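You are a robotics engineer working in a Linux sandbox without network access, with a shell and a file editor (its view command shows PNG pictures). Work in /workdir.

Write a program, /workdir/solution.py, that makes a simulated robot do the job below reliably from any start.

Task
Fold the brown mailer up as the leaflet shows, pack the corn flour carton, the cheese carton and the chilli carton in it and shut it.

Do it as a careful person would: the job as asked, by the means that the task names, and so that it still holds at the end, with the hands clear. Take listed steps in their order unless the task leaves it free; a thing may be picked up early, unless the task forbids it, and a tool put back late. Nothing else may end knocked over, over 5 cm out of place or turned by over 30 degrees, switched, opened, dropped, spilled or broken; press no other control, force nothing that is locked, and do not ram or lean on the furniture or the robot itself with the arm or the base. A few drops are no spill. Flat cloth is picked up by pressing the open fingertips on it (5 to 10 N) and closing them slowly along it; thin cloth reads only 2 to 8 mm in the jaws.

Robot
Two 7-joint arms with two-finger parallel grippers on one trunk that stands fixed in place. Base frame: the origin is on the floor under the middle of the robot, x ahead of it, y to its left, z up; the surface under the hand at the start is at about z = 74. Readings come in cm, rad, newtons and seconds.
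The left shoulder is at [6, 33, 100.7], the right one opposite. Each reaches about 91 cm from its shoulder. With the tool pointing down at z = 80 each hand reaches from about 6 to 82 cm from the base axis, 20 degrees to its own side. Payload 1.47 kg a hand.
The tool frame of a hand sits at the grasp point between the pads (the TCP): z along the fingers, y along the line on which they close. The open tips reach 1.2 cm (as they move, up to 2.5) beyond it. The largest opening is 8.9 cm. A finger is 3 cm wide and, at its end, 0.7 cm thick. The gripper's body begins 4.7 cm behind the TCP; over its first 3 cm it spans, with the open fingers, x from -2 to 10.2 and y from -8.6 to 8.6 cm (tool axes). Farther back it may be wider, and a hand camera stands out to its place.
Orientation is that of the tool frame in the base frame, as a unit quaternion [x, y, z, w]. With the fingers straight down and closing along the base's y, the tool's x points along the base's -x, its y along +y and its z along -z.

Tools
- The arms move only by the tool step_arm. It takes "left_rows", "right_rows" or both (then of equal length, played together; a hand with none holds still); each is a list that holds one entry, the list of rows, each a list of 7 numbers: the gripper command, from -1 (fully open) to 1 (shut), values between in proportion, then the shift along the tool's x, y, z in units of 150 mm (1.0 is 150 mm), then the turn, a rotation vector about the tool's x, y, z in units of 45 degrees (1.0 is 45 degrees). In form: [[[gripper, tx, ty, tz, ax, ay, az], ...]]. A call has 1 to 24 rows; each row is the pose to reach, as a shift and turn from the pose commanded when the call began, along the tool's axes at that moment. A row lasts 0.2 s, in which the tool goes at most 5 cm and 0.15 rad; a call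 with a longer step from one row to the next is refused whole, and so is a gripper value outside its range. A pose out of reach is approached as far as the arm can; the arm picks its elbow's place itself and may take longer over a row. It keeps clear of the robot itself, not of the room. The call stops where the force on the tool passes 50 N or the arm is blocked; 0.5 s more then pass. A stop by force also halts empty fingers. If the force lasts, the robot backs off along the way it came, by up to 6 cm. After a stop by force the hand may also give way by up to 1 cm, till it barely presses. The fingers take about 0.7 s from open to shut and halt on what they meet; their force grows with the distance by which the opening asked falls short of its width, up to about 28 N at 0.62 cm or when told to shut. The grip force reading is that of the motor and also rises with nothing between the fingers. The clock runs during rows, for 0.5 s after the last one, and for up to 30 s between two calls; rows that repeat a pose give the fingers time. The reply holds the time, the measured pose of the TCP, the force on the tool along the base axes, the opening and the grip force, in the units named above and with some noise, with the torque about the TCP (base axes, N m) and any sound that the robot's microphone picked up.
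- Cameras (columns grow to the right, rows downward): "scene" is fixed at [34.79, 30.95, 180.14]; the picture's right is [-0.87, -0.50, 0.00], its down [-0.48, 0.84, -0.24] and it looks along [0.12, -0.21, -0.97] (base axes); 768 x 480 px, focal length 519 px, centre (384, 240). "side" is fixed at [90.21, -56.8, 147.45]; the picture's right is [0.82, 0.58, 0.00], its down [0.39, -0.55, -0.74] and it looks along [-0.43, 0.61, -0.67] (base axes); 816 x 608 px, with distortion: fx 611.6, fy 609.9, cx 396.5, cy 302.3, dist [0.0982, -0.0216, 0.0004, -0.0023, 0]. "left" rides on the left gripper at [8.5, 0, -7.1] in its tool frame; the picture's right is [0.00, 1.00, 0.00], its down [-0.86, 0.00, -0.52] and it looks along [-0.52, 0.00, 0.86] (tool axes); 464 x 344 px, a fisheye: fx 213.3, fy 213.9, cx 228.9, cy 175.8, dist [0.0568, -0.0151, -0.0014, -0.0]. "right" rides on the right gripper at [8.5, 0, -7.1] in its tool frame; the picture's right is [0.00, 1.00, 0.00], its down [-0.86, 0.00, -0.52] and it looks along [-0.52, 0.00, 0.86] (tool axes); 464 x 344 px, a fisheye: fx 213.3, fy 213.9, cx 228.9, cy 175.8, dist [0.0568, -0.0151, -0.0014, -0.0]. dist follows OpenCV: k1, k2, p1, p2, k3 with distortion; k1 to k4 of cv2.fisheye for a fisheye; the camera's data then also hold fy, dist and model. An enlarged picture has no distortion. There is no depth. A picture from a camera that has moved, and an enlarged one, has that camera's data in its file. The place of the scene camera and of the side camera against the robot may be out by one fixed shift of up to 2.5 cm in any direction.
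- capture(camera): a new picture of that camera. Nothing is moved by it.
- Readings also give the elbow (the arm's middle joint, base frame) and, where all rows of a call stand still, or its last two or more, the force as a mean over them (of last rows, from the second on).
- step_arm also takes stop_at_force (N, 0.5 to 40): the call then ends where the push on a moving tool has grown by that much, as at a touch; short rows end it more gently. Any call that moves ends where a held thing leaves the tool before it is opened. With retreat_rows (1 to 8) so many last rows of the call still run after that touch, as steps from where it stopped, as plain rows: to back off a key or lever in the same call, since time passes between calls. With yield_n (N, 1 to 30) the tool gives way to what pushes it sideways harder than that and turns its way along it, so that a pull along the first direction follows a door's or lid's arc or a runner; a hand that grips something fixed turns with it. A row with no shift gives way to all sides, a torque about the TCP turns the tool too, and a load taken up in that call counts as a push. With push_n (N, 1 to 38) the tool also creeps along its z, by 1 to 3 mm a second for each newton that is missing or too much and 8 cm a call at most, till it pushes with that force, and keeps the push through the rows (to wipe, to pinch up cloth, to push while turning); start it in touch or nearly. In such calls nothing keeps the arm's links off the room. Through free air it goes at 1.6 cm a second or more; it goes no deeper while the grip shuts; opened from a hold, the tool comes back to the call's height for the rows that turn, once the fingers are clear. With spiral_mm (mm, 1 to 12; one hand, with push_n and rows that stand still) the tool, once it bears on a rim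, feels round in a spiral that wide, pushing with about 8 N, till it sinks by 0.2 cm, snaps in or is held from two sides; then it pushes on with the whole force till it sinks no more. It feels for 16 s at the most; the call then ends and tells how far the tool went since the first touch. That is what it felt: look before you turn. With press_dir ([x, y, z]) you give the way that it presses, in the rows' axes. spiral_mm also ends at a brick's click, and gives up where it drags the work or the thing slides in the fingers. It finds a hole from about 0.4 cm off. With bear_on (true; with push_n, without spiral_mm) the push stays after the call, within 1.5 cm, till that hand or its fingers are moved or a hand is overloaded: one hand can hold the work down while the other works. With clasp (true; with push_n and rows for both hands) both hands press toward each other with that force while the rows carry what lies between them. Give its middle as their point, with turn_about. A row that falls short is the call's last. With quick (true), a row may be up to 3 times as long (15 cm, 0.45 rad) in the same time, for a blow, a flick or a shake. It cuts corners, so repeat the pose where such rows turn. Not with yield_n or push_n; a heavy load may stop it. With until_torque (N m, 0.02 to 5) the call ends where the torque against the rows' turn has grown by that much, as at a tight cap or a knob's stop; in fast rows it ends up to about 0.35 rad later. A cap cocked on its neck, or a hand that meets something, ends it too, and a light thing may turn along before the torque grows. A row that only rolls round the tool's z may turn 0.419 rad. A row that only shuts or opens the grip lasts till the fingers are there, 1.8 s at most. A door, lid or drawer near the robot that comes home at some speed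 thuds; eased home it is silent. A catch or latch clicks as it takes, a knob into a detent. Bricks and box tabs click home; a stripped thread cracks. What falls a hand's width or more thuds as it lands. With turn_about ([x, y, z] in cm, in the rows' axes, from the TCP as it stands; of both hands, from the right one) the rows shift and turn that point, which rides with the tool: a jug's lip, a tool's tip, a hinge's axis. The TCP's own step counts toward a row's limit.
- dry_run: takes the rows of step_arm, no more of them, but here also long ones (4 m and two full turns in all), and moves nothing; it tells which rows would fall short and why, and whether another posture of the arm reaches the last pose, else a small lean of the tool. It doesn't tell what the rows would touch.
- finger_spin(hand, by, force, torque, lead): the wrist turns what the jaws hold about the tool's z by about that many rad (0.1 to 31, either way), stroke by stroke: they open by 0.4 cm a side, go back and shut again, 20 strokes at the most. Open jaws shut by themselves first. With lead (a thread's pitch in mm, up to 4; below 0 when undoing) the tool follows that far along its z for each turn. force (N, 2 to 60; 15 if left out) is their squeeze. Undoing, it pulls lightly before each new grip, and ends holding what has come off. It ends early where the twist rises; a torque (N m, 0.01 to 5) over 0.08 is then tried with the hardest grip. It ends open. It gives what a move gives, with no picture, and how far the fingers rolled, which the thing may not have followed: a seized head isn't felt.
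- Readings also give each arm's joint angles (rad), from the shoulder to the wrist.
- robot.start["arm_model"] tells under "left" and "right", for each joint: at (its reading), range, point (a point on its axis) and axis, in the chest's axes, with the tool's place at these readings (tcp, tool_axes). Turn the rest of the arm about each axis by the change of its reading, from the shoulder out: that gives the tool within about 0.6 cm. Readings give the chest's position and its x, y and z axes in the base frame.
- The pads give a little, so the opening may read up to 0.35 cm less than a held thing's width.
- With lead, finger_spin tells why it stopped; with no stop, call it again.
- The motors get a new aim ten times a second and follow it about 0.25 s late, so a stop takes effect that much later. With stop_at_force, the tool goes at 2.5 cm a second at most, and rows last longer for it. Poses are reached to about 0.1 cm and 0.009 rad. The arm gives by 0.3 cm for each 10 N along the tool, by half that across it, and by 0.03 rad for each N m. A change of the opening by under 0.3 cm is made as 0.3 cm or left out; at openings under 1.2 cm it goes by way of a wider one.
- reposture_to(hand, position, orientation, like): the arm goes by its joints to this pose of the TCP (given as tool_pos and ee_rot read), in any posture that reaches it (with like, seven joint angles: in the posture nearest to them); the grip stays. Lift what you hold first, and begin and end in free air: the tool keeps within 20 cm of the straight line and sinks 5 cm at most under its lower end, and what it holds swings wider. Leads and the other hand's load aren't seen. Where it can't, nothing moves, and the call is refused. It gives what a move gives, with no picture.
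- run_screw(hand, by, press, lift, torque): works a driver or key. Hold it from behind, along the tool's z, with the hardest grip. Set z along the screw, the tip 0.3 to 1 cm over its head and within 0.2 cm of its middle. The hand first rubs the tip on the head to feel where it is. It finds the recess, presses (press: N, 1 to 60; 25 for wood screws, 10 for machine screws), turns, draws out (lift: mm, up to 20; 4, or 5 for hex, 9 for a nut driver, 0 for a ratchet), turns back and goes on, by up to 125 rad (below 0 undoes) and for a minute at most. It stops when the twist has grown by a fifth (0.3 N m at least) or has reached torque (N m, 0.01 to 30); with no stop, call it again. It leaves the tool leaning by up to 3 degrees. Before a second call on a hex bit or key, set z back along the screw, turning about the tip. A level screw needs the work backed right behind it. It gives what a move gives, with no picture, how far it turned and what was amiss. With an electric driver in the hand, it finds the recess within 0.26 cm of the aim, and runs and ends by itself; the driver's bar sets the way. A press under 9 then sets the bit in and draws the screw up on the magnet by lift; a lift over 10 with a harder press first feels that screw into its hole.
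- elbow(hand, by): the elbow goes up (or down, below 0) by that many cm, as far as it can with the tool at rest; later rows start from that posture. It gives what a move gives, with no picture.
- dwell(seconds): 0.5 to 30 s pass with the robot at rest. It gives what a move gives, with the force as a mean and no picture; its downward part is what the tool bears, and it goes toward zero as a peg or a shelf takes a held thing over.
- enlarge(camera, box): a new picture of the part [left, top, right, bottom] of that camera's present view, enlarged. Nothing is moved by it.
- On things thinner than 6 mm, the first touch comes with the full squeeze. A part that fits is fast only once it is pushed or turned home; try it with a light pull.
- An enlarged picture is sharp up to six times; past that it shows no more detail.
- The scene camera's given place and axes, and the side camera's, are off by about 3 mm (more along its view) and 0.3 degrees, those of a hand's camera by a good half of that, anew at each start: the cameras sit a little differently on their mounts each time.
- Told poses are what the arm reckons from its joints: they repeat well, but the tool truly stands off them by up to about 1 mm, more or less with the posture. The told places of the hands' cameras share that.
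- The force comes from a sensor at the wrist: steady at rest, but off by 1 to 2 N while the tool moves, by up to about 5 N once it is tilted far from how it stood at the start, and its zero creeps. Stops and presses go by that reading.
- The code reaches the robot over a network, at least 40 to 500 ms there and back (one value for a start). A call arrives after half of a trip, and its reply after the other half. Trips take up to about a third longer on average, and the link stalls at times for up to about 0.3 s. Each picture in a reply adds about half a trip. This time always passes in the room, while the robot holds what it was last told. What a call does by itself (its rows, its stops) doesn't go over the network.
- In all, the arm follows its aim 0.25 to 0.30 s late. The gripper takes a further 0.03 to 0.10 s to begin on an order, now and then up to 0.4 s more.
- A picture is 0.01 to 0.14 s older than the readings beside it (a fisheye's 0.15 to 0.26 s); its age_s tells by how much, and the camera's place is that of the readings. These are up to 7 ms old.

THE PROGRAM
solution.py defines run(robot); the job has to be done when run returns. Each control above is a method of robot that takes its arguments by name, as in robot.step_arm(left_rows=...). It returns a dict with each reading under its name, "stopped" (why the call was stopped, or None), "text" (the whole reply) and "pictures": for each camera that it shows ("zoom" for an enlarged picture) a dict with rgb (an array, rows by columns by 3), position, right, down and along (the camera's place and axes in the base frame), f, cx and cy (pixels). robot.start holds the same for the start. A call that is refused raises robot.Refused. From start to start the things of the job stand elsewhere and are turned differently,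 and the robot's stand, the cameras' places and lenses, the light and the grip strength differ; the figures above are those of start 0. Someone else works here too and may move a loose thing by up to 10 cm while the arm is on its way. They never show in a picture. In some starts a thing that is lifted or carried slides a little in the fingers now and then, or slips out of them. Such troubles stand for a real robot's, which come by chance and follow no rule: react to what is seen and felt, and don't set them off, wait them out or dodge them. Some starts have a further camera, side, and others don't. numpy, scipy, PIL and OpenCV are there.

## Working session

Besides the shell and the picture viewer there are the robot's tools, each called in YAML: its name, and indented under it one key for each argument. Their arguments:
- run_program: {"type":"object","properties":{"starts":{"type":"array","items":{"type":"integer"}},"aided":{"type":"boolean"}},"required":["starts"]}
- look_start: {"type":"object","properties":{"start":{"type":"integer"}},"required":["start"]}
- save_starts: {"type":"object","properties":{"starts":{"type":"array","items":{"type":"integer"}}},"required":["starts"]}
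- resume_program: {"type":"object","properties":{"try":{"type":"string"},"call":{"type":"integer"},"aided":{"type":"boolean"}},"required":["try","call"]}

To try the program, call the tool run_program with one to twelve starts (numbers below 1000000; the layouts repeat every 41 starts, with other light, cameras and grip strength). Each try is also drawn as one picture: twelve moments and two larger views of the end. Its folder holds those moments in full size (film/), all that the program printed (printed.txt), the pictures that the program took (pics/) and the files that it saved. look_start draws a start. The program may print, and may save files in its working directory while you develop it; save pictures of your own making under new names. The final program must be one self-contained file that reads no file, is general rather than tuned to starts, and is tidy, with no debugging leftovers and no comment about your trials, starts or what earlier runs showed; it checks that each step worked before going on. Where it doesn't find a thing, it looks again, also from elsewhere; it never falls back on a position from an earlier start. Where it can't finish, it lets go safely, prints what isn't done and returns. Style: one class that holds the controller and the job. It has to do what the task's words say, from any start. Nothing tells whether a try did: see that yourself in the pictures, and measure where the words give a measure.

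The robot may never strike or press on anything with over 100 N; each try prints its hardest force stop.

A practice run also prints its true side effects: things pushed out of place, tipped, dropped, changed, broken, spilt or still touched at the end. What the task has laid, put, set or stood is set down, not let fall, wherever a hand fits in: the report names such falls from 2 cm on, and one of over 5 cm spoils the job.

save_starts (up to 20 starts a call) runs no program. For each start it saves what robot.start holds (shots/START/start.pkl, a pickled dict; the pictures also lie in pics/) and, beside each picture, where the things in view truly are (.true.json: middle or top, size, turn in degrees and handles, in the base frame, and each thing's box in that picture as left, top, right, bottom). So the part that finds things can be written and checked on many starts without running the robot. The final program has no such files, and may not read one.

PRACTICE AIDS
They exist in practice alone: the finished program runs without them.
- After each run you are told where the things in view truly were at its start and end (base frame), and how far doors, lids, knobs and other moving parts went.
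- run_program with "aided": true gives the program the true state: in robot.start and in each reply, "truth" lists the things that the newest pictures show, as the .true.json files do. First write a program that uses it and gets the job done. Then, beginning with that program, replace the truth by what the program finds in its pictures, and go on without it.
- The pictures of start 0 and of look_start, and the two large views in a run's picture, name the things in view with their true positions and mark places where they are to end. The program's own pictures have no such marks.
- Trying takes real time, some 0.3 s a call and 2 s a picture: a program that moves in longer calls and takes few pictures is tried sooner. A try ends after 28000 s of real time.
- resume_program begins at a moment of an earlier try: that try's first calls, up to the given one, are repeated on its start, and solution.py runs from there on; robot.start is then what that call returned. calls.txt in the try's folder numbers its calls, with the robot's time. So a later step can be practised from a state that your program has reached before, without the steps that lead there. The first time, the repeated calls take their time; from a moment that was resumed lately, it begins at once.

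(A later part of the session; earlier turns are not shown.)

```bash
cd /workdir && wc -l src/*.py && cat src/a_head.py src/b_motion.py
```

```text
   89 src/a_head.py
  115 src/b_motion.py
  174 src/c_vision.py
  695 src/d_job.py
    2 src/z_run.py
 1075 total
"""Folds a roll-end mailer from its flat blank, packs three cartons in it and shuts it.

Lengths are in cm and angles in degrees. The mailer's frame has its origin under the middle of the
base panel, X to the right and Y toward the lid. Each hand works in that frame as seen from its own
side (mirrored for the left hand), so one routine serves both sides. A hand's place is that of its
shut fingertips.
"""
import math
import re

import cv2
import numpy as np
from scipy.spatial.transform import Rotation

X, Y, Z = np.eye(3)


def vec(*parts):
    return np.array(parts, float)


def rot(axis, degrees):
    return Rotation.from_rotvec(np.asarray(axis, float) * math.radians(degrees)).as_matrix()


def ramp(at, places, values):
    return float(np.interp(at, places, values))


def wrap(degrees, period=360):
    return (degrees + period / 2) % period - period / 2


class MailerPacker:
    HANDS = ('left', 'right')
    SIDE = {'left': -1, 'right': 1}
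    OTHER = {'left': 'right', 'right': 'left'}

    # The gripper, and its two upright attitudes in the mailer's frame.
    TIP = 2.5
    OPEN = 8.9
    ACROSS = np.column_stack([-Y, -X, -Z])  # camera toward the robot, jaws close along X
    ALONG = np.column_stack([-X, Y, -Z])  # camera inward, jaws close along Y
    ELBOW_UP = [1.4, -0.54, -0.85, 2.19, -0.41, 1.35, -2.42]

    # The blank: each panel's parent, a point and the axis of its crease, and its outline.
    # Outlines of the middle panels are right halves; the side panels come once for each side.
    HALF_CARD = 0.15
    MIDDLE_PANELS = {
        'base': (None, (0, 0), X, [(10.82, -6.4), (10.82, 6.4)]),
        'front': ('base', (0, -6.4), -X, [(10.55, -12.85), (10.55, -6.4)]),
        'back': ('base', (0, 6.4), X, [(10.55, 6.4), (10.55, 12.92)]),
        'lid': ('back', (0, 12.92), X, [(9.68, 12.92), (9.68, 25.35)]),
        'tuck': ('lid', (0, 25.35), X, [(9.1, 25.35), (9.1, 28.85), (8.8, 30), (8, 30.85), (6.8, 31.15)]),
    }
    SIDE_PANELS = {
        'front ear': ('front', 10.5, [(10.5, -6.65), (16.45, -6.65), (16.45, -11), (14.1, -12.4), (10.5, -12.65)]),
        'back ear': ('back', 10.5, [(10.5, 6.65), (16.45, 6.65), (16.45, 11), (14.1, 12.4), (10.5, 12.65)]),
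        'outer': ('base', 10.82, [(10.82, -6.52), (17.33, -6.52), (17.33, 6.52), (10.82, 6.52)]),
        'top': ('outer', 17.33, [(17.33, -6.1), (18.01, -6.1), (18.01, 6.1), (17.33, 6.1)]),
        'inner': ('top', 18.01, [(18.01, -6.1), (24.35, -5.8), (24.35, 5.8), (18.01, 6.1)]),
        'wing': ('lid', 9.68, [(9.68, 13.15), (11.5, 13.7), (13.35, 15.5), (15.15, 18.3), (15.15, 22.7), (9.68, 24.65)]),
    }

    BLANK_MIDDLE = vec(0, 7.7, 0)  # the centre of the smallest circle round the blank

    OFF_MIDDLE = 0.8  # a carton is gripped toward one end, to keep the hand off the open lid
    CARTONS = {'corn flour': (10, 5, 2), 'cheese': (8.5, 4.5, 1.8), 'chilli': (7, 4, 1.8)}
    # Hue and its tolerance in the log-chroma plane, and the strength that counts as none and as full.
    COLOURS = {'card': (54, 15, 0.03, 0.26), 'corn flour': (82, 16, 0.2, 0.5),
               'cheese': (226, 28, 0.05, 0.25), 'chilli': (0, 15, 0.08, 0.35)}

    def __init__(self, robot):
        self.robot = robot
        self.reading = robot.start
        self.tcp, self.axes, self.jaws, self.grey = {}, {}, {}, {}
        for hand in self.HANDS:
            self.sync(hand)
            self.jaws[hand] = self.reading[hand + '_width']
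        self.panels = self.cut_blank()
        self.angles = dict.fromkeys(self.panels, 0.0)
        self.loose = {}
        self.table = 74.0
        self.edge = None
        self.pose = None
        self.cartons = {}
        self.views = []
        self.clicks = 0

    # ---------------------------------------------------------------- moving

    def sync(self, hand):
        self.tcp[hand] = np.array(self.reading[hand + '_tool_pos'], float)
        self.axes[hand] = Rotation.from_quat(self.reading[hand + '_ee_rot']).as_matrix()

    def tip(self, hand):
        return self.tcp[hand] + self.TIP * self.axes[hand][:, 2]

    def width(self, hand):
        return self.reading[hand + '_width']

    @staticmethod
    def complete(way):
        """A waypoint is a place, or (place, attitude, opening) with None for what stays as it is."""
        return (*way, None, None)[:3] if isinstance(way, tuple) else (way, None, None)

    def interpolate(self, ways, speed):
        """Each hand's poses, a row apart, through waypoints that the hands pass together."""
        poses = {hand: [(self.tip(hand), self.axes[hand], self.jaws[hand])] for hand in ways}
        for stage in zip(*ways.values()):
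            legs, count = {}, 1
            for hand, way in zip(ways, stage):
                now = poses[hand][-1]
                goal = [old if new is None else new for old, new in zip(now, self.complete(way))]
                turn = Rotation.from_matrix(now[1].T @ goal[1]).as_rotvec()
                legs[hand] = now, goal[0] - now[0], turn, goal[2] - now[2]
                count = max(count, np.linalg.norm(legs[hand][1]) / (0.2 * speed), np.linalg.norm(turn) / 0.13)
            for share in np.linspace(0, 1, math.ceil(count - 1e-6) + 1)[1:]:
                for hand, ((place, axes, opening), shift, turn, widen) in legs.items():
                    poses[hand].append((place + share * shift, axes @ Rotation.from_rotvec(share * turn).as_matrix(),
                                        opening + share * widen))
        return {hand: path[1:] for hand, path in poses.items()}

    def row(self, hand, place, axes, opening):
        shift = self.axes[hand].T @ (place - self.TIP * axes[:, 2] - self.tcp[hand]) / 15
        turn = Rotation.from_matrix(self.axes[hand].T @ axes).as_rotvec() / (math.pi / 4)
        return [float(v) for v in (np.clip(1 - 2 * opening / self.OPEN, -1, 1), *shift, *turn)]

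    def play(self, ways, speed=20, hold=0, **options):
        """Moves the hands through waypoints in the base frame. Returns whether a touch ended the move."""
        paths = {hand: path + path[-1:] * hold for hand, path in self.interpolate(ways, speed).items()}
        while any(paths.values()):
            rows = {hand + '_rows': [[self.row(hand, *pose) for pose in path[:24]]] for hand, path in paths.items()}
            self.reading = self.robot.step_arm(**rows, **options)
            self.clicks += self.reading['text'].count('click')
            stop = self.reading['stopped']
            done = re.search(r'row (\d+)', stop or '')
            done = max(1, int(done.group(1))) if done else 24
            for hand, path in paths.items():
                place, self.axes[hand], self.jaws[hand] = path[:done][-1]
                self.tcp[hand] = place - self.TIP * self.axes[hand][:, 2]
                give = 0.3 + 0.05 * np.linalg.norm(self.reading[hand + '_force'])
                if stop or 'push_n' in options or np.linalg.norm(self.tcp[hand] - self.reading[hand + '_tool_pos']) > give:
                    self.sync(hand)
            if stop and 'held thing' not in stop:
                if 'stop_at_force' in options:
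                    return True
                raise RuntimeError(stop)
            rest = {hand: path[done:] or path[-1:] * bool(stop) for hand, path in paths.items()}
            paths = self.interpolate(rest, 21)
        return False

    def frame(self, hand):
        return rot(Z, self.pose[2]) * (self.SIDE[hand], 1, 1)

    def move(self, hand, *ways, **options):
        """As play, for one hand in its own view of the mailer's frame."""
        frame, origin = self.frame(hand), vec(*self.pose[:2], self.table)
        return self.play({hand: [(None if place is None else origin + frame @ place,
                                  None if axes is None else frame @ axes * (1, self.SIDE[hand], 1), opening)
                                 for place, axes, opening in map(self.complete, ways)]}, **options)

    def at(self, hand):
        return self.frame(hand).T @ (self.tip(hand) - (*self.pose[:2], self.table))

    def attitude(self, hand):
        return self.frame(hand).T @ self.axes[hand] * (1, self.SIDE[hand], 1)

    def force(self, hand):
        return self.frame(hand).T @ self.reading[hand + '_force']

    def shift(self, hand, *steps, **options):
        """Moves on from where the hand truly is, by one step after another."""
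        self.sync(hand)
        return self.move(hand, *(self.at(hand) + np.cumsum(steps, 0)), **options)

    def set_jaws(self, hand, *openings, hold=3):
        self.play({hand: [(None, None, opening) for opening in openings]}, hold=hold)

    def press(self, hand, force, hold, *ways, **options):
        """Presses straight down with this force, through the waypoints if there are any."""
        down = [float(v) for v in -self.axes[hand][2]]
        self.move(hand, *(ways or [None]), hold=hold, push_n=force, press_dir=down, **options)

    def stand_by(self, hand):
        self.move(hand, (vec(26, -3, 22), self.ACROSS, 0), hold=1)

    def shortening(self, opening):
        """How far the fingertips draw back from their shut place at this opening."""
        return 5.46 - 5.48 * math.sqrt(1 - ((opening / 2 - 4.45) / 5.48 + 0.64) ** 2)

    def far_pad(self, opening, depth, aside=0.0):
        """A point on the pad of the finger at +y, this far back from its end, in the tool's axes."""
        return vec(aside, opening / 2, -self.shortening(opening) - depth)

    def bear_on(self, hand, x, y, axes, opening, force=22):
        """Sets the fingertips on the card and leaves them pressing it down."""
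        half = opening / 2 + 0.65
        lowest = min((axes @ vec(a, b, -self.shortening(opening)))[2] for a in (-1.5, 1.5) for b in (-half, half))
        self.move(hand, (vec(x, y, 13), axes, opening), vec(x, y, 0.8 - lowest))
        self.press(hand, force, 10, bear_on=True)
        if self.force(hand)[2] < force / 2 or self.at(hand)[2] + lowest > 1:
            raise RuntimeError('the mailer could not be held down')
```

```bash
cd /workdir && cat src/c_vision.py
```

```text
    # ---------------------------------------------------------------- shapes

    @staticmethod
    def dense(corners):
        """An outline with a point about every centimetre."""
        corners = np.asarray(corners, float)
        return np.concatenate([np.linspace(a, b, max(1, round(np.linalg.norm(b - a))), endpoint=False)
                               for a, b in zip(corners, np.roll(corners, -1, 0))])

    def cut_blank(self):
        panels = {}
        for name, (parent, crease, axis, half) in self.MIDDLE_PANELS.items():
            panels[name] = (parent, crease, axis, half + [(-x, y) for x, y in half[::-1]])
        for hand, side in self.SIDE.items():
            for name, (parent, crease, outline) in self.SIDE_PANELS.items():
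                parent = parent if parent in self.MIDDLE_PANELS else f'{hand} {parent}'
                panels[f'{hand} {name}'] = (parent, (side * crease, 0), -side * Y, [(side * x, y) for x, y in outline])
        return {name: (parent, vec(*crease, 0), axis, self.dense([(x, y, 0) for x, y in outline]))
                for name, (parent, crease, axis, outline) in panels.items()}

    def mailer_faces(self, angles):
        """For each panel, the outlines of its two faces in the mailer's frame."""
        frames, faces = {None: (np.eye(3), self.HALF_CARD * Z)}, {}
        for name, (parent, crease, axis, outline) in self.panels.items():
            turn, shift = frames[parent]
            own = turn @ rot(axis, angles[name])
            frames[name] = own, shift + (turn - own) @ crease
            faces[name] = np.stack([(outline + k * self.HALF_CARD * Z) @ own.T + frames[name][1] for k in (-1, 1)])
        return faces

    def carton_faces(self, name):
        length, width, height = self.CARTONS[name]
        foot = vec((1, 1, 0), (-1, 1, 0), (-1, -1, 0), (1, -1, 0)) * (length / 2, width / 2, 0)
        sides = [[a, b, b + height * Z, a + height * Z] for a, b in zip(foot, np.roll(foot, 1, 0))]
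        return {k: np.stack([self.dense(corners)] * 2) for k, corners in enumerate([foot + height * Z] + sides)}

    def placed(self, points, pose):
        return points @ rot(Z, pose[2]).T + (pose[0], pose[1], self.table)

    # ---------------------------------------------------------------- seeing

    def view(self, hand):
        """A new picture from the hand's camera, with each pixel's hue and colour strength."""
        view = dict(self.robot.capture(camera=hand)['pictures'][hand])
        rgb = cv2.GaussianBlur(view['rgb'].astype(np.float32), (0, 0), 0.7)
        log = np.log(rgb + 6)
        chroma = log[..., :2] - log[..., 1:]
        view['lit'] = rgb.max(2) > 42
        view['lit'][int(0.88 * len(rgb)):] = False
        if hand not in self.grey:
            grey = vec(-0.03, 0.04)
            for radius in (0.18, 0.12, 0.08, 0.06):
                grey = np.median(chroma[view['lit'] & (np.linalg.norm(chroma - grey, axis=2) < radius)], 0)
            self.grey[hand] = grey
        a, b = np.moveaxis(chroma - self.grey[hand], 2, 0)
        view['hue'], view['strength'] = np.degrees(np.arctan2(b, a)), np.hypot(a, b)
        return view

    def tint(self, view, colour):
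        """How much of the colour each pixel has, from 0 to 1."""
        hue, spread, low, high = self.COLOURS[colour]
        near = np.clip((spread + 3 - abs(wrap(view['hue'] - hue))) / 6, 0, 1)
        return np.float32(near * np.clip((view['strength'] - low) / (high - low), 0, 1) * view['lit'])

    @staticmethod
    def project(view, points):
        rays = (points - view['position']) @ np.column_stack([view['right'], view['down'], view['along']])
        radius = np.hypot(rays[..., 0], rays[..., 1]) + 1e-9
        angle = np.minimum(np.arctan2(radius, rays[..., 2]), 1.6)
        scale = angle * np.polyval([*view['dist'][::-1], 1], angle * angle) / radius
        return rays[..., :2] * scale[..., None] * (view['f'], view['fy']) + (view['cx'], view['cy'])

    @staticmethod
    def sample(image, pixels):
        flat = np.float32(pixels).reshape(-1, pixels.shape[-2], 2)
        return cv2.remap(np.float32(image), flat, None, cv2.INTER_LINEAR).reshape(pixels.shape[:-1])

    def silhouette(self, view, faces, pose):
        mask = np.zeros(view['lit'].shape, np.uint8)
        for face in faces.values():
            for outline in self.project(view, self.placed(face, pose)):
                cv2.fillPoly(mask, [np.int32(outline * 8)], 1, shift=3)
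        return mask

    def search(self, faces, colour, views, guess, spans, steps):
        """The pose within spans of the guess at which the shape best covers the colour."""
        rims = [face.mean(0) for face in faces.values()]
        inner = np.concatenate([rim.mean(0) + k * (rim - rim.mean(0)) for rim in rims for k in (0.5, 0.85)])
        plan = np.zeros((160, 160), np.uint8)
        for rim in rims:
            cv2.fillPoly(plan, [np.int32(rim[:, :2] * 2 + 80.5)], 1)
        ring = np.argwhere(cv2.dilate(plan, np.ones((13, 13))) > cv2.dilate(plan, np.ones((7, 7))))
        outer = np.column_stack([(ring[:, ::-1] - 80) / 2, np.zeros(len(ring))])
        inner, outer = (points[np.linspace(0, len(points) - 1, 70).astype(int)] for points in (inner, outer))
        xs, ys, yaws = (at + np.arange(-span, span + 1e-6, step) for at, span, step in zip(guess, spans, steps))
        shifts = np.stack(np.meshgrid(xs, ys, [0], indexing='ij'), -1).reshape(-1, 1, 3)
        scores = np.zeros((len(yaws), len(shifts)))
        for view in views:
            hidden = self.sample(self.silhouette(view, faces, guess), self.project(view, self.placed(outer, guess)))
            weights = np.concatenate([np.ones(len(inner)), hidden - 1]) / len(inner)
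            tint = self.tint(view, colour)
            for k, yaw in enumerate(yaws):
                points = self.placed(np.concatenate([inner, outer]), (0, 0, yaw)) + shifts
                scores[k] += self.sample(tint, self.project(view, points)) @ weights
        k, at = np.unravel_index(scores.argmax(), scores.shape)
        return vec(*shifts[at, 0, :2], yaws[k]), scores.max()

    def match_rim(self, view, tint, faces, pose, reach):
        """Points of the shape's silhouette: their indices, normals, offsets to the seen rim and its clarity."""
        mask = self.silhouette(view, faces, pose)
        outlines = [self.project(view, self.placed(face, pose)) for face in faces.values()]
        pixels = np.concatenate(outlines, 1)
        along = np.concatenate([np.roll(o[0], -1, 0) - np.roll(o[0], 1, 0) for o in outlines])
        normals = along[:, ::-1] * (1, -1) / (np.linalg.norm(along, axis=1, keepdims=True) + 1e-9)
        normals = np.concatenate([normals, -normals])
        index = np.tile(np.arange(len(along)), 2)
        layer = (pixels[:, index] * normals).sum(2).argmax(0)
        pixels = pixels[layer, index]
        covered = self.sample(mask, pixels[:, None] + normals[:, None] * vec(-3, 2, 5)[:, None])
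        steps = np.arange(-reach - 4, reach + 5)
        lines = pixels[:, None] + normals[:, None] * steps[:, None]
        lit = self.sample(view['lit'], lines)
        keep = (covered[:, 0] > 0.5) & (covered[:, 1:].max(1) < 0.2) & (lit[:, reach + 1:reach + 8].min(1) > 0.9)
        if not keep.any():
            return np.zeros(0, int), np.zeros(0, int), np.zeros((0, 2)), np.zeros(0), np.zeros(0)
        drop = cv2.filter2D(self.sample(tint, lines[keep]), -1, vec(1, 1, 1, 0, -1, -1, -1)[None] / 3)
        drop *= cv2.erode(lit[keep], np.ones((1, 7)))
        best = 4 + (drop * np.exp(-0.3 * (steps / reach) ** 2))[:, 4:-4].argmax(1)
        before, clarity, after = (drop[np.arange(len(best)), best + k] for k in (-1, 0, 1))
        offset = steps[best] + np.clip((after - before) / (2 * (2 * clarity - before - after) + 1e-6), -1, 1)
        return layer[keep], index[keep], normals[keep], offset, clarity

    def fit(self, build, start, doubt, colour, views, reaches=(14, 9, 6, 4, 3)):
        """Fits a shape's silhouette to the pictures.

        The first three values are its pose and build() makes its faces from the others. Returns the
        values and the share of the silhouette in view that lies on a rim of the colour.
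        """
        def points(values):
            return self.placed(np.concatenate(list(build(values[3:]).values()), 1), values)

        values, doubt = np.array(start, float), np.asarray(doubt, float)
        tints = [self.tint(view, colour) for view in views]
        for reach in reaches:
            trials = np.stack([points(values + 0.1 * step) for step in [0 * values, *np.eye(len(values))]])
            slopes, offsets, clear = [], [], []
            for view, tint in zip(views, tints):
                layer, index, normals, offset, clarity = self.match_rim(view, tint, build(values[3:]), values, reach)
                across = (self.project(view, trials[:, layer, index]) * normals).sum(2)
                slopes.append((across[1:] - across[0]).T / 0.1)
                offsets.append(offset)
                clear.append(clarity > 0.35)
            slopes, offsets, clear = (np.concatenate(part) for part in (slopes, offsets, clear))
            change = np.zeros(len(values))
            for _ in range(6):
                weights = clear / (1 + ((offsets - slopes @ change) / max(1, reach / 3)) ** 2)
                normal = slopes.T @ (slopes * weights[:, None]) / 4 + np.diag(doubt ** -2)
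                change = np.linalg.solve(normal, slopes.T @ (offsets * weights) / 4 + (start - values) / doubt ** 2)
            values += change
        on_rim = clear & (abs(offsets - slopes @ change) < 2)
        return values, on_rim.sum() / max(len(on_rim), 20)

    def find_edge(self, views):
        """How far ahead the table begins."""
        xs = np.arange(14, 56, 0.25)
        grid = np.stack(np.meshgrid(xs, np.arange(-44, 45, 2.0), [self.table], indexing='ij'), -1)[:, :, 0]
        rise = np.zeros(len(xs) - 8)
        for view in views:
            pixels = self.project(view, grid)
            top = self.sample(np.maximum(view['lit'] & (view['strength'] < 0.13), self.tint(view, 'card')), pixels)
            seen = self.sample(view['lit'], pixels) > 0.9
            rise += ((top[8:] - top[:-8]) * seen[8:] * seen[:-8]).sum(1)
        return xs[4 + np.convolve(rise, np.ones(7), 'same').argmax()]
```

```bash
cd /workdir && sed -n 1,360p src/d_job.py
```

```text
    # ---------------------------------------------------------------- finding the things

    def upright(self, hand, inward=0.0):
        """Fingers down in the base frame, the camera turned inward from the robot's side."""
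        return rot(Z, -self.SIDE[hand] * inward) @ np.diag([-1.0, 1, -1])

    def overview(self, x, y):
        self.play({hand: [(vec(x, -side * y, self.table + 27), self.upright(hand), 0)]
                   for hand, side in self.SIDE.items()}, hold=1)
        return [self.view(hand) for hand in self.HANDS]

    def survey(self):
        for hand, side in self.SIDE.items():
            if self.reading[hand + '_joint angles'][6] > 0:
                self.reading = self.robot.reposture_to(hand=hand, position=[42.0, -26.0 * side, self.table + 30],
                                                       orientation=[0.0, 1.0, 0.0, 0.0], like=self.ELBOW_UP)
                self.sync(hand)
        views = []
        for x, y in ((35, 22), (50, 34), (45, 14)):
            views += self.overview(x, y)
            self.edge = self.edge or self.find_edge(views)
            faces = self.mailer_faces(self.angles)
            guess, _ = self.search(faces, 'card', views, (self.edge + 18, 4, 0), (20, 28, 180), (2, 2, 6))
            self.pose, share = self.fit(lambda _: faces, guess, (3, 3, 8), 'card', views)
            if all([share > 0.6] + [self.find_carton(name, views) for name in self.CARTONS]):
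                return
        raise RuntimeError('the mailer and the three cartons were not all found')

    def find_carton(self, name, views, near=None, span=14):
        faces = self.carton_faces(name)
        guess, spans = ((self.edge + 28, 2, 0), (26, 58, 80)) if near is None else ((*near[:2], 0), (span, span, 80))
        guess, score = self.search(faces, name, views, guess, spans, (2, 2, 20))
        pose, share = max((self.fit(lambda _: faces, guess + (0, 0, turn), (3, 3, 20), name, views, (8, 6, 4, 3))
                           for turn in (0, 45, 90, 135)), key=lambda found: found[1])
        found = score > 0.2 and share > 0.45
        if found:
            self.cartons[name] = pose
        return found

    def locate(self, *hands):
        """Looks at the mailer and updates its pose and the angles of the panels that are free to swing."""
        def build(values):
            return self.mailer_faces({**self.angles, **dict(zip(self.loose, values))})

        def fit_from(pose):
            return self.fit(build, [*pose, *(self.angles[name] for name in self.loose)],
                            [2, 2, 6, *self.loose.values()], 'card', views, (20, 14, 14, 9, 6, 4, 3))

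        views = self.views = [self.view(hand) for hand in hands]
        values, share = fit_from(self.pose)
        if share < 0.65:
            guess, _ = self.search(self.mailer_faces(self.angles), 'card', views, self.pose, (14, 14, 42), (2, 2, 6))
            values, share = max((values, share), fit_from(guess), key=lambda found: found[1])
        if share < 0.4:
            raise RuntimeError('the mailer was lost from sight')
        self.pose = values[:3]
        self.angles.update(zip(self.loose, values[3:]))

    def shows_instead(self, angles):
        """Whether the last look shows card where it would only be if panels had these angles."""
        found = []
        for view in self.views:
            feared, hoped = (self.silhouette(view, self.mailer_faces({**self.angles, **change}), self.pose)
                             for change in (angles, {}))
            telling = (cv2.erode(feared, np.ones((3, 3))) > cv2.dilate(hoped, np.ones((7, 7)))) & view['lit']
            found.extend(self.tint(view, 'card')[telling])
        return len(found) > 30 and np.mean(found) > 0.5

    def expect(self, angles, doubt=None):
        """Notes the angles that panels should now have; with a doubt, the next looks measure them."""
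        self.angles.update(angles)
        for name in angles:
            self.loose.pop(name, None)
            if doubt:
                self.loose[name] = doubt

    # ---------------------------------------------------------------- cartons

    def pick(self, name):
        """Grips the carton across its width, a little off its middle. Returns the hand."""
        width = self.CARTONS[name][1]
        for _ in range(5):
            before = self.cartons[name]
            hand = 'left' if before[1] > self.pose[1] else 'right'
            place, axes = self.grasp_pose(hand, name)
            self.play({hand: [(place + 14 * Z, axes, width + 3)]}, hold=1)
            if not self.find_carton(name, [self.view(hand)], before):
                self.stand_by(hand)
                if not self.find_carton(name, [self.view(either) for either in self.HANDS]):
                    self.find_carton(name, self.overview(self.edge + 22, 34))
                continue
            place, turned = self.grasp_pose(hand, name)
            if np.linalg.norm((self.cartons[name] - before)[:2]) > 3:
                continue
            self.play({hand: [(place + 9 * Z, turned), place + 2.5 * Z]})
            if not self.play({hand: [place]}, stop_at_force=5):
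                self.set_jaws(hand, width + 0.6, hold=1)
                self.set_jaws(hand, width - 0.3, hold=4)
                if self.holds(hand, name):
                    return hand
                self.set_jaws(hand, width + 3)
            self.play({hand: [place + 14 * Z]})
        raise RuntimeError(f'the {name} carton could not be picked up')

    def grasp_pose(self, hand, name):
        x, y, yaw = self.cartons[name]
        axes = self.upright(hand, (15 - self.SIDE[hand] * yaw) % 180 - 15)
        return vec(x, y, self.table + 0.6) + self.OFF_MIDDLE * axes[:, 0], axes

    def holds(self, hand, name):
        return self.width(hand) > self.CARTONS[name][1] - 0.2 and self.reading[hand + '_gripper_force'] > 4

    def blank_goal(self):
        """Where the flat blank is worked on: within reach, with its front wall on the table."""
        x = max(self.edge + 11.3, min(self.edge + 15.5, 47.5))
        return vec(x, ramp(x, (48, 56), (2, -9)), -90)

    def parking_cost(self, name, places):
        """Grows as a carton at these places would lie in the way of the folding or out of easy reach."""
        goal = self.blank_goal()
        rim = np.concatenate([face[0, ::2] for face in self.mailer_faces(self.angles).values()])
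        slide = self.placed(self.BLANK_MIDDLE, goal) - self.placed(self.BLANK_MIDDLE, self.pose)
        swept = np.concatenate([self.placed(rim, self.pose) + k * slide for k in np.linspace(0, 1, 5)])[:, :2]
        others = np.array([pose[:2] for other, pose in self.cartons.items() if other != name])
        to_blank, to_others = (np.linalg.norm(places[:, None] - things, axis=2).min(1) for things in (swept, others))
        reach = np.hypot(places[:, 0] - 6, abs(places[:, 1]) - 33)
        lacks = (36 - abs(places[:, 1] - goal[1]), 8 - to_blank, 12 - to_others, reach - 64, 27 - reach)
        return np.maximum(lacks, 0).sum(0)

    def clear_table(self):
        """Puts the cartons that lie in the way of the folding aside."""
        for name in sorted(self.CARTONS, key=lambda name: -abs(self.cartons[name][1])):
            for _ in range(4):
                here = self.cartons[name][:2]
                ys = np.arange(32, 50 if here[1] > self.pose[1] else 45) * np.sign(here[1] - self.pose[1])
                places = np.stack(np.meshgrid(np.arange(self.edge + 8, self.edge + 38, 2), ys), -1).reshape(-1, 2)
                costs = self.parking_cost(name, places)
                if self.parking_cost(name, here[None])[0] < costs.min() + 1:
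                    break
                self.park(name, places[(costs + 0.02 * np.linalg.norm(places - here, axis=1)).argmin()])

    def park(self, name, where):
        hand = self.pick(name)
        axes = self.upright(hand, 20)
        place = vec(*where, self.table + 0.6) + self.OFF_MIDDLE * axes[:, 0]
        self.play({hand: [self.tip(hand) + 3.2 * Z, (place + 3.2 * Z, axes), place + 1.2 * Z]}, speed=14)
        if self.holds(hand, name):
            self.play({hand: [place - 0.1 * Z]}, stop_at_force=3)
            self.cartons[name] = vec(*where, -self.SIDE[hand] * 20)
        self.set_jaws(hand, self.CARTONS[name][1] + 3)
        self.play({hand: [place + 18 * Z]}, hold=1)
        view = self.view(hand)
        self.find_carton(name, [view], where) or self.find_carton(name, [view])

    def pack(self, name, across):
        """Lays the carton in the box, this far to the right of its middle."""
        for _ in range(4):
            hand = self.pick(name)
            holder, goal = self.OTHER[hand], self.SIDE[hand] * across
            self.shift(hand, 3.2 * Z)
            self.steady_box(holder)
            self.lay_in(hand, name, np.clip(goal, -2.3, 2.3))
            for _ in range(3):
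                now = self.find_in_box(hand, name)
                if now is None or abs(goal) < 3 or abs(goal - now) < 0.5:
                    break
                self.slide_aside(hand, now, goal, self.CARTONS[name][1])
            self.shift(holder, vec(4, 0, 8))
            for either in self.HANDS:
                self.stand_by(either)
            if now is not None:
                return
        raise RuntimeError(f'the {name} carton could not be laid in the box')

    def steady_box(self, hand):
        """Rests the fingertips on this hand's side wall."""
        for _ in range(3):
            self.locate(hand)
            self.move(hand, (vec(15, -1.5, 13), rot(Y, 45) @ self.ACROSS, 0), vec(10.05, -1.5, 8))
            self.press(hand, 7, 6)
            if abs(self.at(hand)[2] - 7.1) < 0.6:
                return
            self.shift(hand, vec(4, 0, 8))
            self.stand_by(hand)
        raise RuntimeError('the box could not be steadied')

    def lay_in(self, hand, name, x):
        """Carries the carton low over the table, lifts it over the wall and lowers it until it bears."""
        width, over = self.CARTONS[name][1], vec(x, -0.6, 8.4)
        self.move(hand, (vec(21, -0.6, 3.8), self.ACROSS), speed=14)
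        if self.holds(hand, name):
            self.move(hand, vec(17, -0.6, 8.4), over, speed=14)
        if self.holds(hand, name):
            self.move(hand, over - 6.4 * Z, stop_at_force=5)
            self.press(hand, 4, 10)
            if self.at(hand)[2] > 1.9 and self.holds(hand, name):
                self.move(hand, over, vec(17, -0.6, 8.4), vec(24, -0.6, 2.5), speed=14)
                self.press(hand, 4, 8)
        self.cartons[name] = vec(*self.tip(hand)[:2], self.pose[2] + 90)
        self.set_jaws(hand, width + 0.8)

    def find_in_box(self, hand, name):
        """Where the carton lies across the box, or None if it is not in it."""
        self.move(hand, self.at(hand) * (1, 0, 0) + vec(0, -1.2, 13), (None, None, 0), hold=2)
        if self.find_carton(name, [self.view(hand)], self.cartons[name]):
            x, y, _ = self.frame(hand).T @ (*(self.cartons[name] - self.pose)[:2], 0)
            if abs(x) < 9 and abs(y) < 4.5:
                return x
        return None

    def slide_aside(self, hand, now, goal, width):
        way = np.sign(goal - now)
        behind = now - way * (width / 2 + 1.7)
        self.move(hand, vec(behind, -0.2, 9), vec(behind, -0.2, 1.4))
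        self.move(hand, vec(goal - way * (width / 2 + 0.65), -0.2, 1.4), speed=6)
        self.shift(hand, vec(-0.5 * way, -0.5, 3))

    # ---------------------------------------------------------------- sliding the blank

    def slide_blank(self, goal):
        """Slides and turns the blank on the table under both hands' fingertips, stroke by stroke."""
        for _ in range(12):
            self.locate(*self.HANDS)
            turn = wrap(goal[2] - self.pose[2])
            travel = self.placed(self.BLANK_MIDDLE, goal) - self.placed(self.BLANK_MIDDLE, self.pose)
            if abs(turn) < 3 and np.linalg.norm(travel) < 1.2:
                return
            turn = 0 if abs(turn) > 40 and np.linalg.norm(travel) > 6 else np.clip(1.1 * turn, -44, 44)
            pivot, middle = self.placed(1.5 * Y, self.pose), self.placed(self.BLANK_MIDDLE, self.pose)
            starts = {hand: (pivot - rot(Z, -turn / 2) @ Y * 11 * side, rot(Z, -turn / 2) @ self.upright(hand, 24))
                      for hand, side in self.SIDE.items()}
            self.play({hand: [(place + 16 * Z, axes, self.OPEN), place - 0.3 * Z] for hand, (place, axes) in starts.items()})
            self.play({hand: [None] for hand in self.HANDS}, hold=6, push_n=10)
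            self.play({hand: [(middle + rot(Z, k * turn) @ (self.tip(hand) - middle) + 1.1 * k * travel,
                               rot(Z, k * turn) @ self.axes[hand]) for k in np.linspace(0.25, 1, 4)]
                       for hand in self.HANDS}, speed=6, hold=1, push_n=10)
            turned = middle + rot(Z, 0.9 * turn) @ (self.placed(0 * Y, self.pose) - middle) + travel
            self.pose = vec(*turned[:2], self.pose[2] + 0.9 * turn)
            self.play({hand: [self.tip(hand) + 10 * Z,
                              (vec(max(self.pose[0], 38), self.pose[1] - 22 * side, self.table + 22), self.upright(hand), 0)]
                       for hand, side in self.SIDE.items()}, hold=1)
        raise RuntimeError('the blank could not be slid into place')

    # ---------------------------------------------------------------- front and back wall

    def hold_base(self, hand, x, opening):
        self.bear_on(hand, x, 0.5, rot(X, 5) @ self.ACROSS, opening)

    def hold_flap(self, hand):
        self.bear_on(hand, 20.5, 0, rot(Y, 35) @ self.ALONG, self.OPEN)

    def let_up(self, hand):
        self.shift(hand, vec(0, -1, 13))
        self.stand_by(hand)

    def raise_lid(self, hand):
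        """Leaves the hand pinching its wing of the lid, with the lid and the back wall upright."""
        holder = self.OTHER[hand]
        for squeeze in (7, 8, 9, 9):
            self.hold_base(holder, 2, self.OPEN)
            self.stand_by(hand)
            self.locate(hand)
            if self.peel(hand, squeeze) and self.scoop_lid(hand):
                self.expect({'back': 90, 'lid': 0}, 4)
                return
            self.shift(hand, vec(4, 0, 8))
            self.stand_by(hand)
            self.let_up(holder)
            self.expect({'back': 6}, 8)
            self.locate(*self.HANDS)
        raise RuntimeError('the lid could not be lifted off the table')

    def peel(self, hand, squeeze):
        """Lifts the lid by friction on its wing's far edge, so that the back crease takes a first set."""
        slant = rot(Z, -19.5)
        outward, axes = slant @ Y, slant @ rot(Z, 2) @ rot(X, -3.5) @ self.ALONG
        pad = axes @ self.far_pad(self.OPEN, 0.2, 1.35)
        edge = vec(12.4, 23.7, 0) - 1.35 * slant @ X
        self.move(hand, (edge + 1.2 * outward + 8 * Z - pad, axes, self.OPEN), edge + 1.2 * outward + Z - pad, hold=3)
        free = self.force(hand)
        self.move(hand, edge + 1.2 * outward - 0.5 * Z - pad, speed=1, stop_at_force=2)
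        edge[2] = (self.at(hand) + pad)[2] - 0.02
        gap, push = 0.8, 0
        while push < squeeze - 1.2:
            gap -= 0.2 if push < 2 else 0.15
            if gap < -1.4:
                return False
            self.move(hand, edge + gap * outward - pad, hold=3)
            push = (self.force(hand) - free) @ outward
        crease = vec(0, 6.4, edge[2])
        arm = edge + gap * outward - crease
        for last in (12, 24, 36, 48):
            self.move(hand, *[crease + rot(X, a) @ (arm - 0.15 * min(1, a / 12) * Y) - pad
                              for a in np.linspace(last - 10, last, 6)], hold=3)
            push = (self.force(hand) - free) @ rot(X, last) @ outward
            if push < 1:
                break
        self.shift(hand, vec(0, 2, 2))
        return last > 24

    def scoop_lid(self, hand):
        """Gets a finger under the lifted wing, swings the lid upright and pinches the wing."""
        def pose(angle, radius, opening=self.OPEN):
            late = ramp(angle, (25, 75), (0, 1))
            axes = rot(Z, 17 * (1 - late)) @ rot(Y, 45 * late) @ self.ALONG
            contact = vec(11.8 + 2.4 * late, 6.4, 0.15) + rot(X, angle) @ Y * (radius - 1.3 * late)
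            return contact - axes @ self.far_pad(opening, 2.7 + 0.7 * late, 1.5 * (1 - late)), axes, opening

        place, axes, _ = pose(11, 19)
        self.move(hand, (place + 6 * Z, axes), place, hold=3)
        free = self.force(hand)
        for radius in np.arange(18.2, 16, -0.2):
            self.move(hand, pose(11, radius), hold=3)
            if (self.force(hand) - free)[1] > 2.5:
                break
        else:
            return False
        self.move(hand, *[pose(a, radius) for a in (14, 17, 20, *range(25, 91, 5))], speed=12, hold=1)
        self.move(hand, *[pose(90, radius, opening) for opening in (7, 5, 3, 1.5, 0)], hold=4)
        return self.pinches_card(hand)

    def pinches_card(self, hand):
        return 0.12 < self.width(hand) < 0.7

    def start_front_crease(self, hand):
        """Holds the front wall down and lifts the rest of the blank by the pinched wing."""
        holder = self.OTHER[hand]
        self.let_up(holder)
        self.locate(holder)
        self.bear_on(holder, 4, -9.4, self.ACROSS, self.OPEN, 20)
        start = self.at(hand)
        arc = [start + 12.6 * (rot(X, a) @ Y - Y) for a in range(0, 69, 4)]
        self.move(hand, *arc[1:], *arc[:7:-1], speed=12, hold=1)
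        self.shift(holder, vec(1, -3, 6), vec(12, 0, 12))
        self.move(hand, *arc[6::-2], speed=8, hold=1)
        self.stand_by(holder)
        self.expect({'front': 32}, 10)
        self.locate(holder)
        self.hold_base(holder, 5, 0)
        self.set_jaws(hand, 3, hold=1)
        self.shift(hand, vec(7, 0, 7))
        self.stand_by(hand)
        self.expect({'back': 39}, 10)
        self.locate(hand)
        if min(self.angles['front'], self.angles['back']) < 15:
            raise RuntimeError('the front and back crease took no set')

    def fold_front(self, hand):
        """Folds the front wall far over the base, so that it springs back to nearly upright."""
        def pose(angle, gap=0.0):
            axes = rot(X, ramp(angle, (30, 100), (12, 0))) @ self.ACROSS
            radius = ramp(angle, (30, 70, 100, 130), (6.3, 6, 4.8, 5.4)) + gap
            contact = vec(7.3, -6.4, 0.15) + rot(-X, angle) @ vec(0, -radius, -0.15)
            return contact - axes @ vec(-1.55, 0, -ramp(angle, (30, 70, 95), (2.2, 1.5, 0))), axes

        if self.pose[0] < 43:
            self.let_up(self.OTHER[hand])
            self.slide_blank(vec(min(45, self.edge + 23), 2, -90))
            self.hold_base(self.OTHER[hand], 5, 0)
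            self.locate(hand)
```

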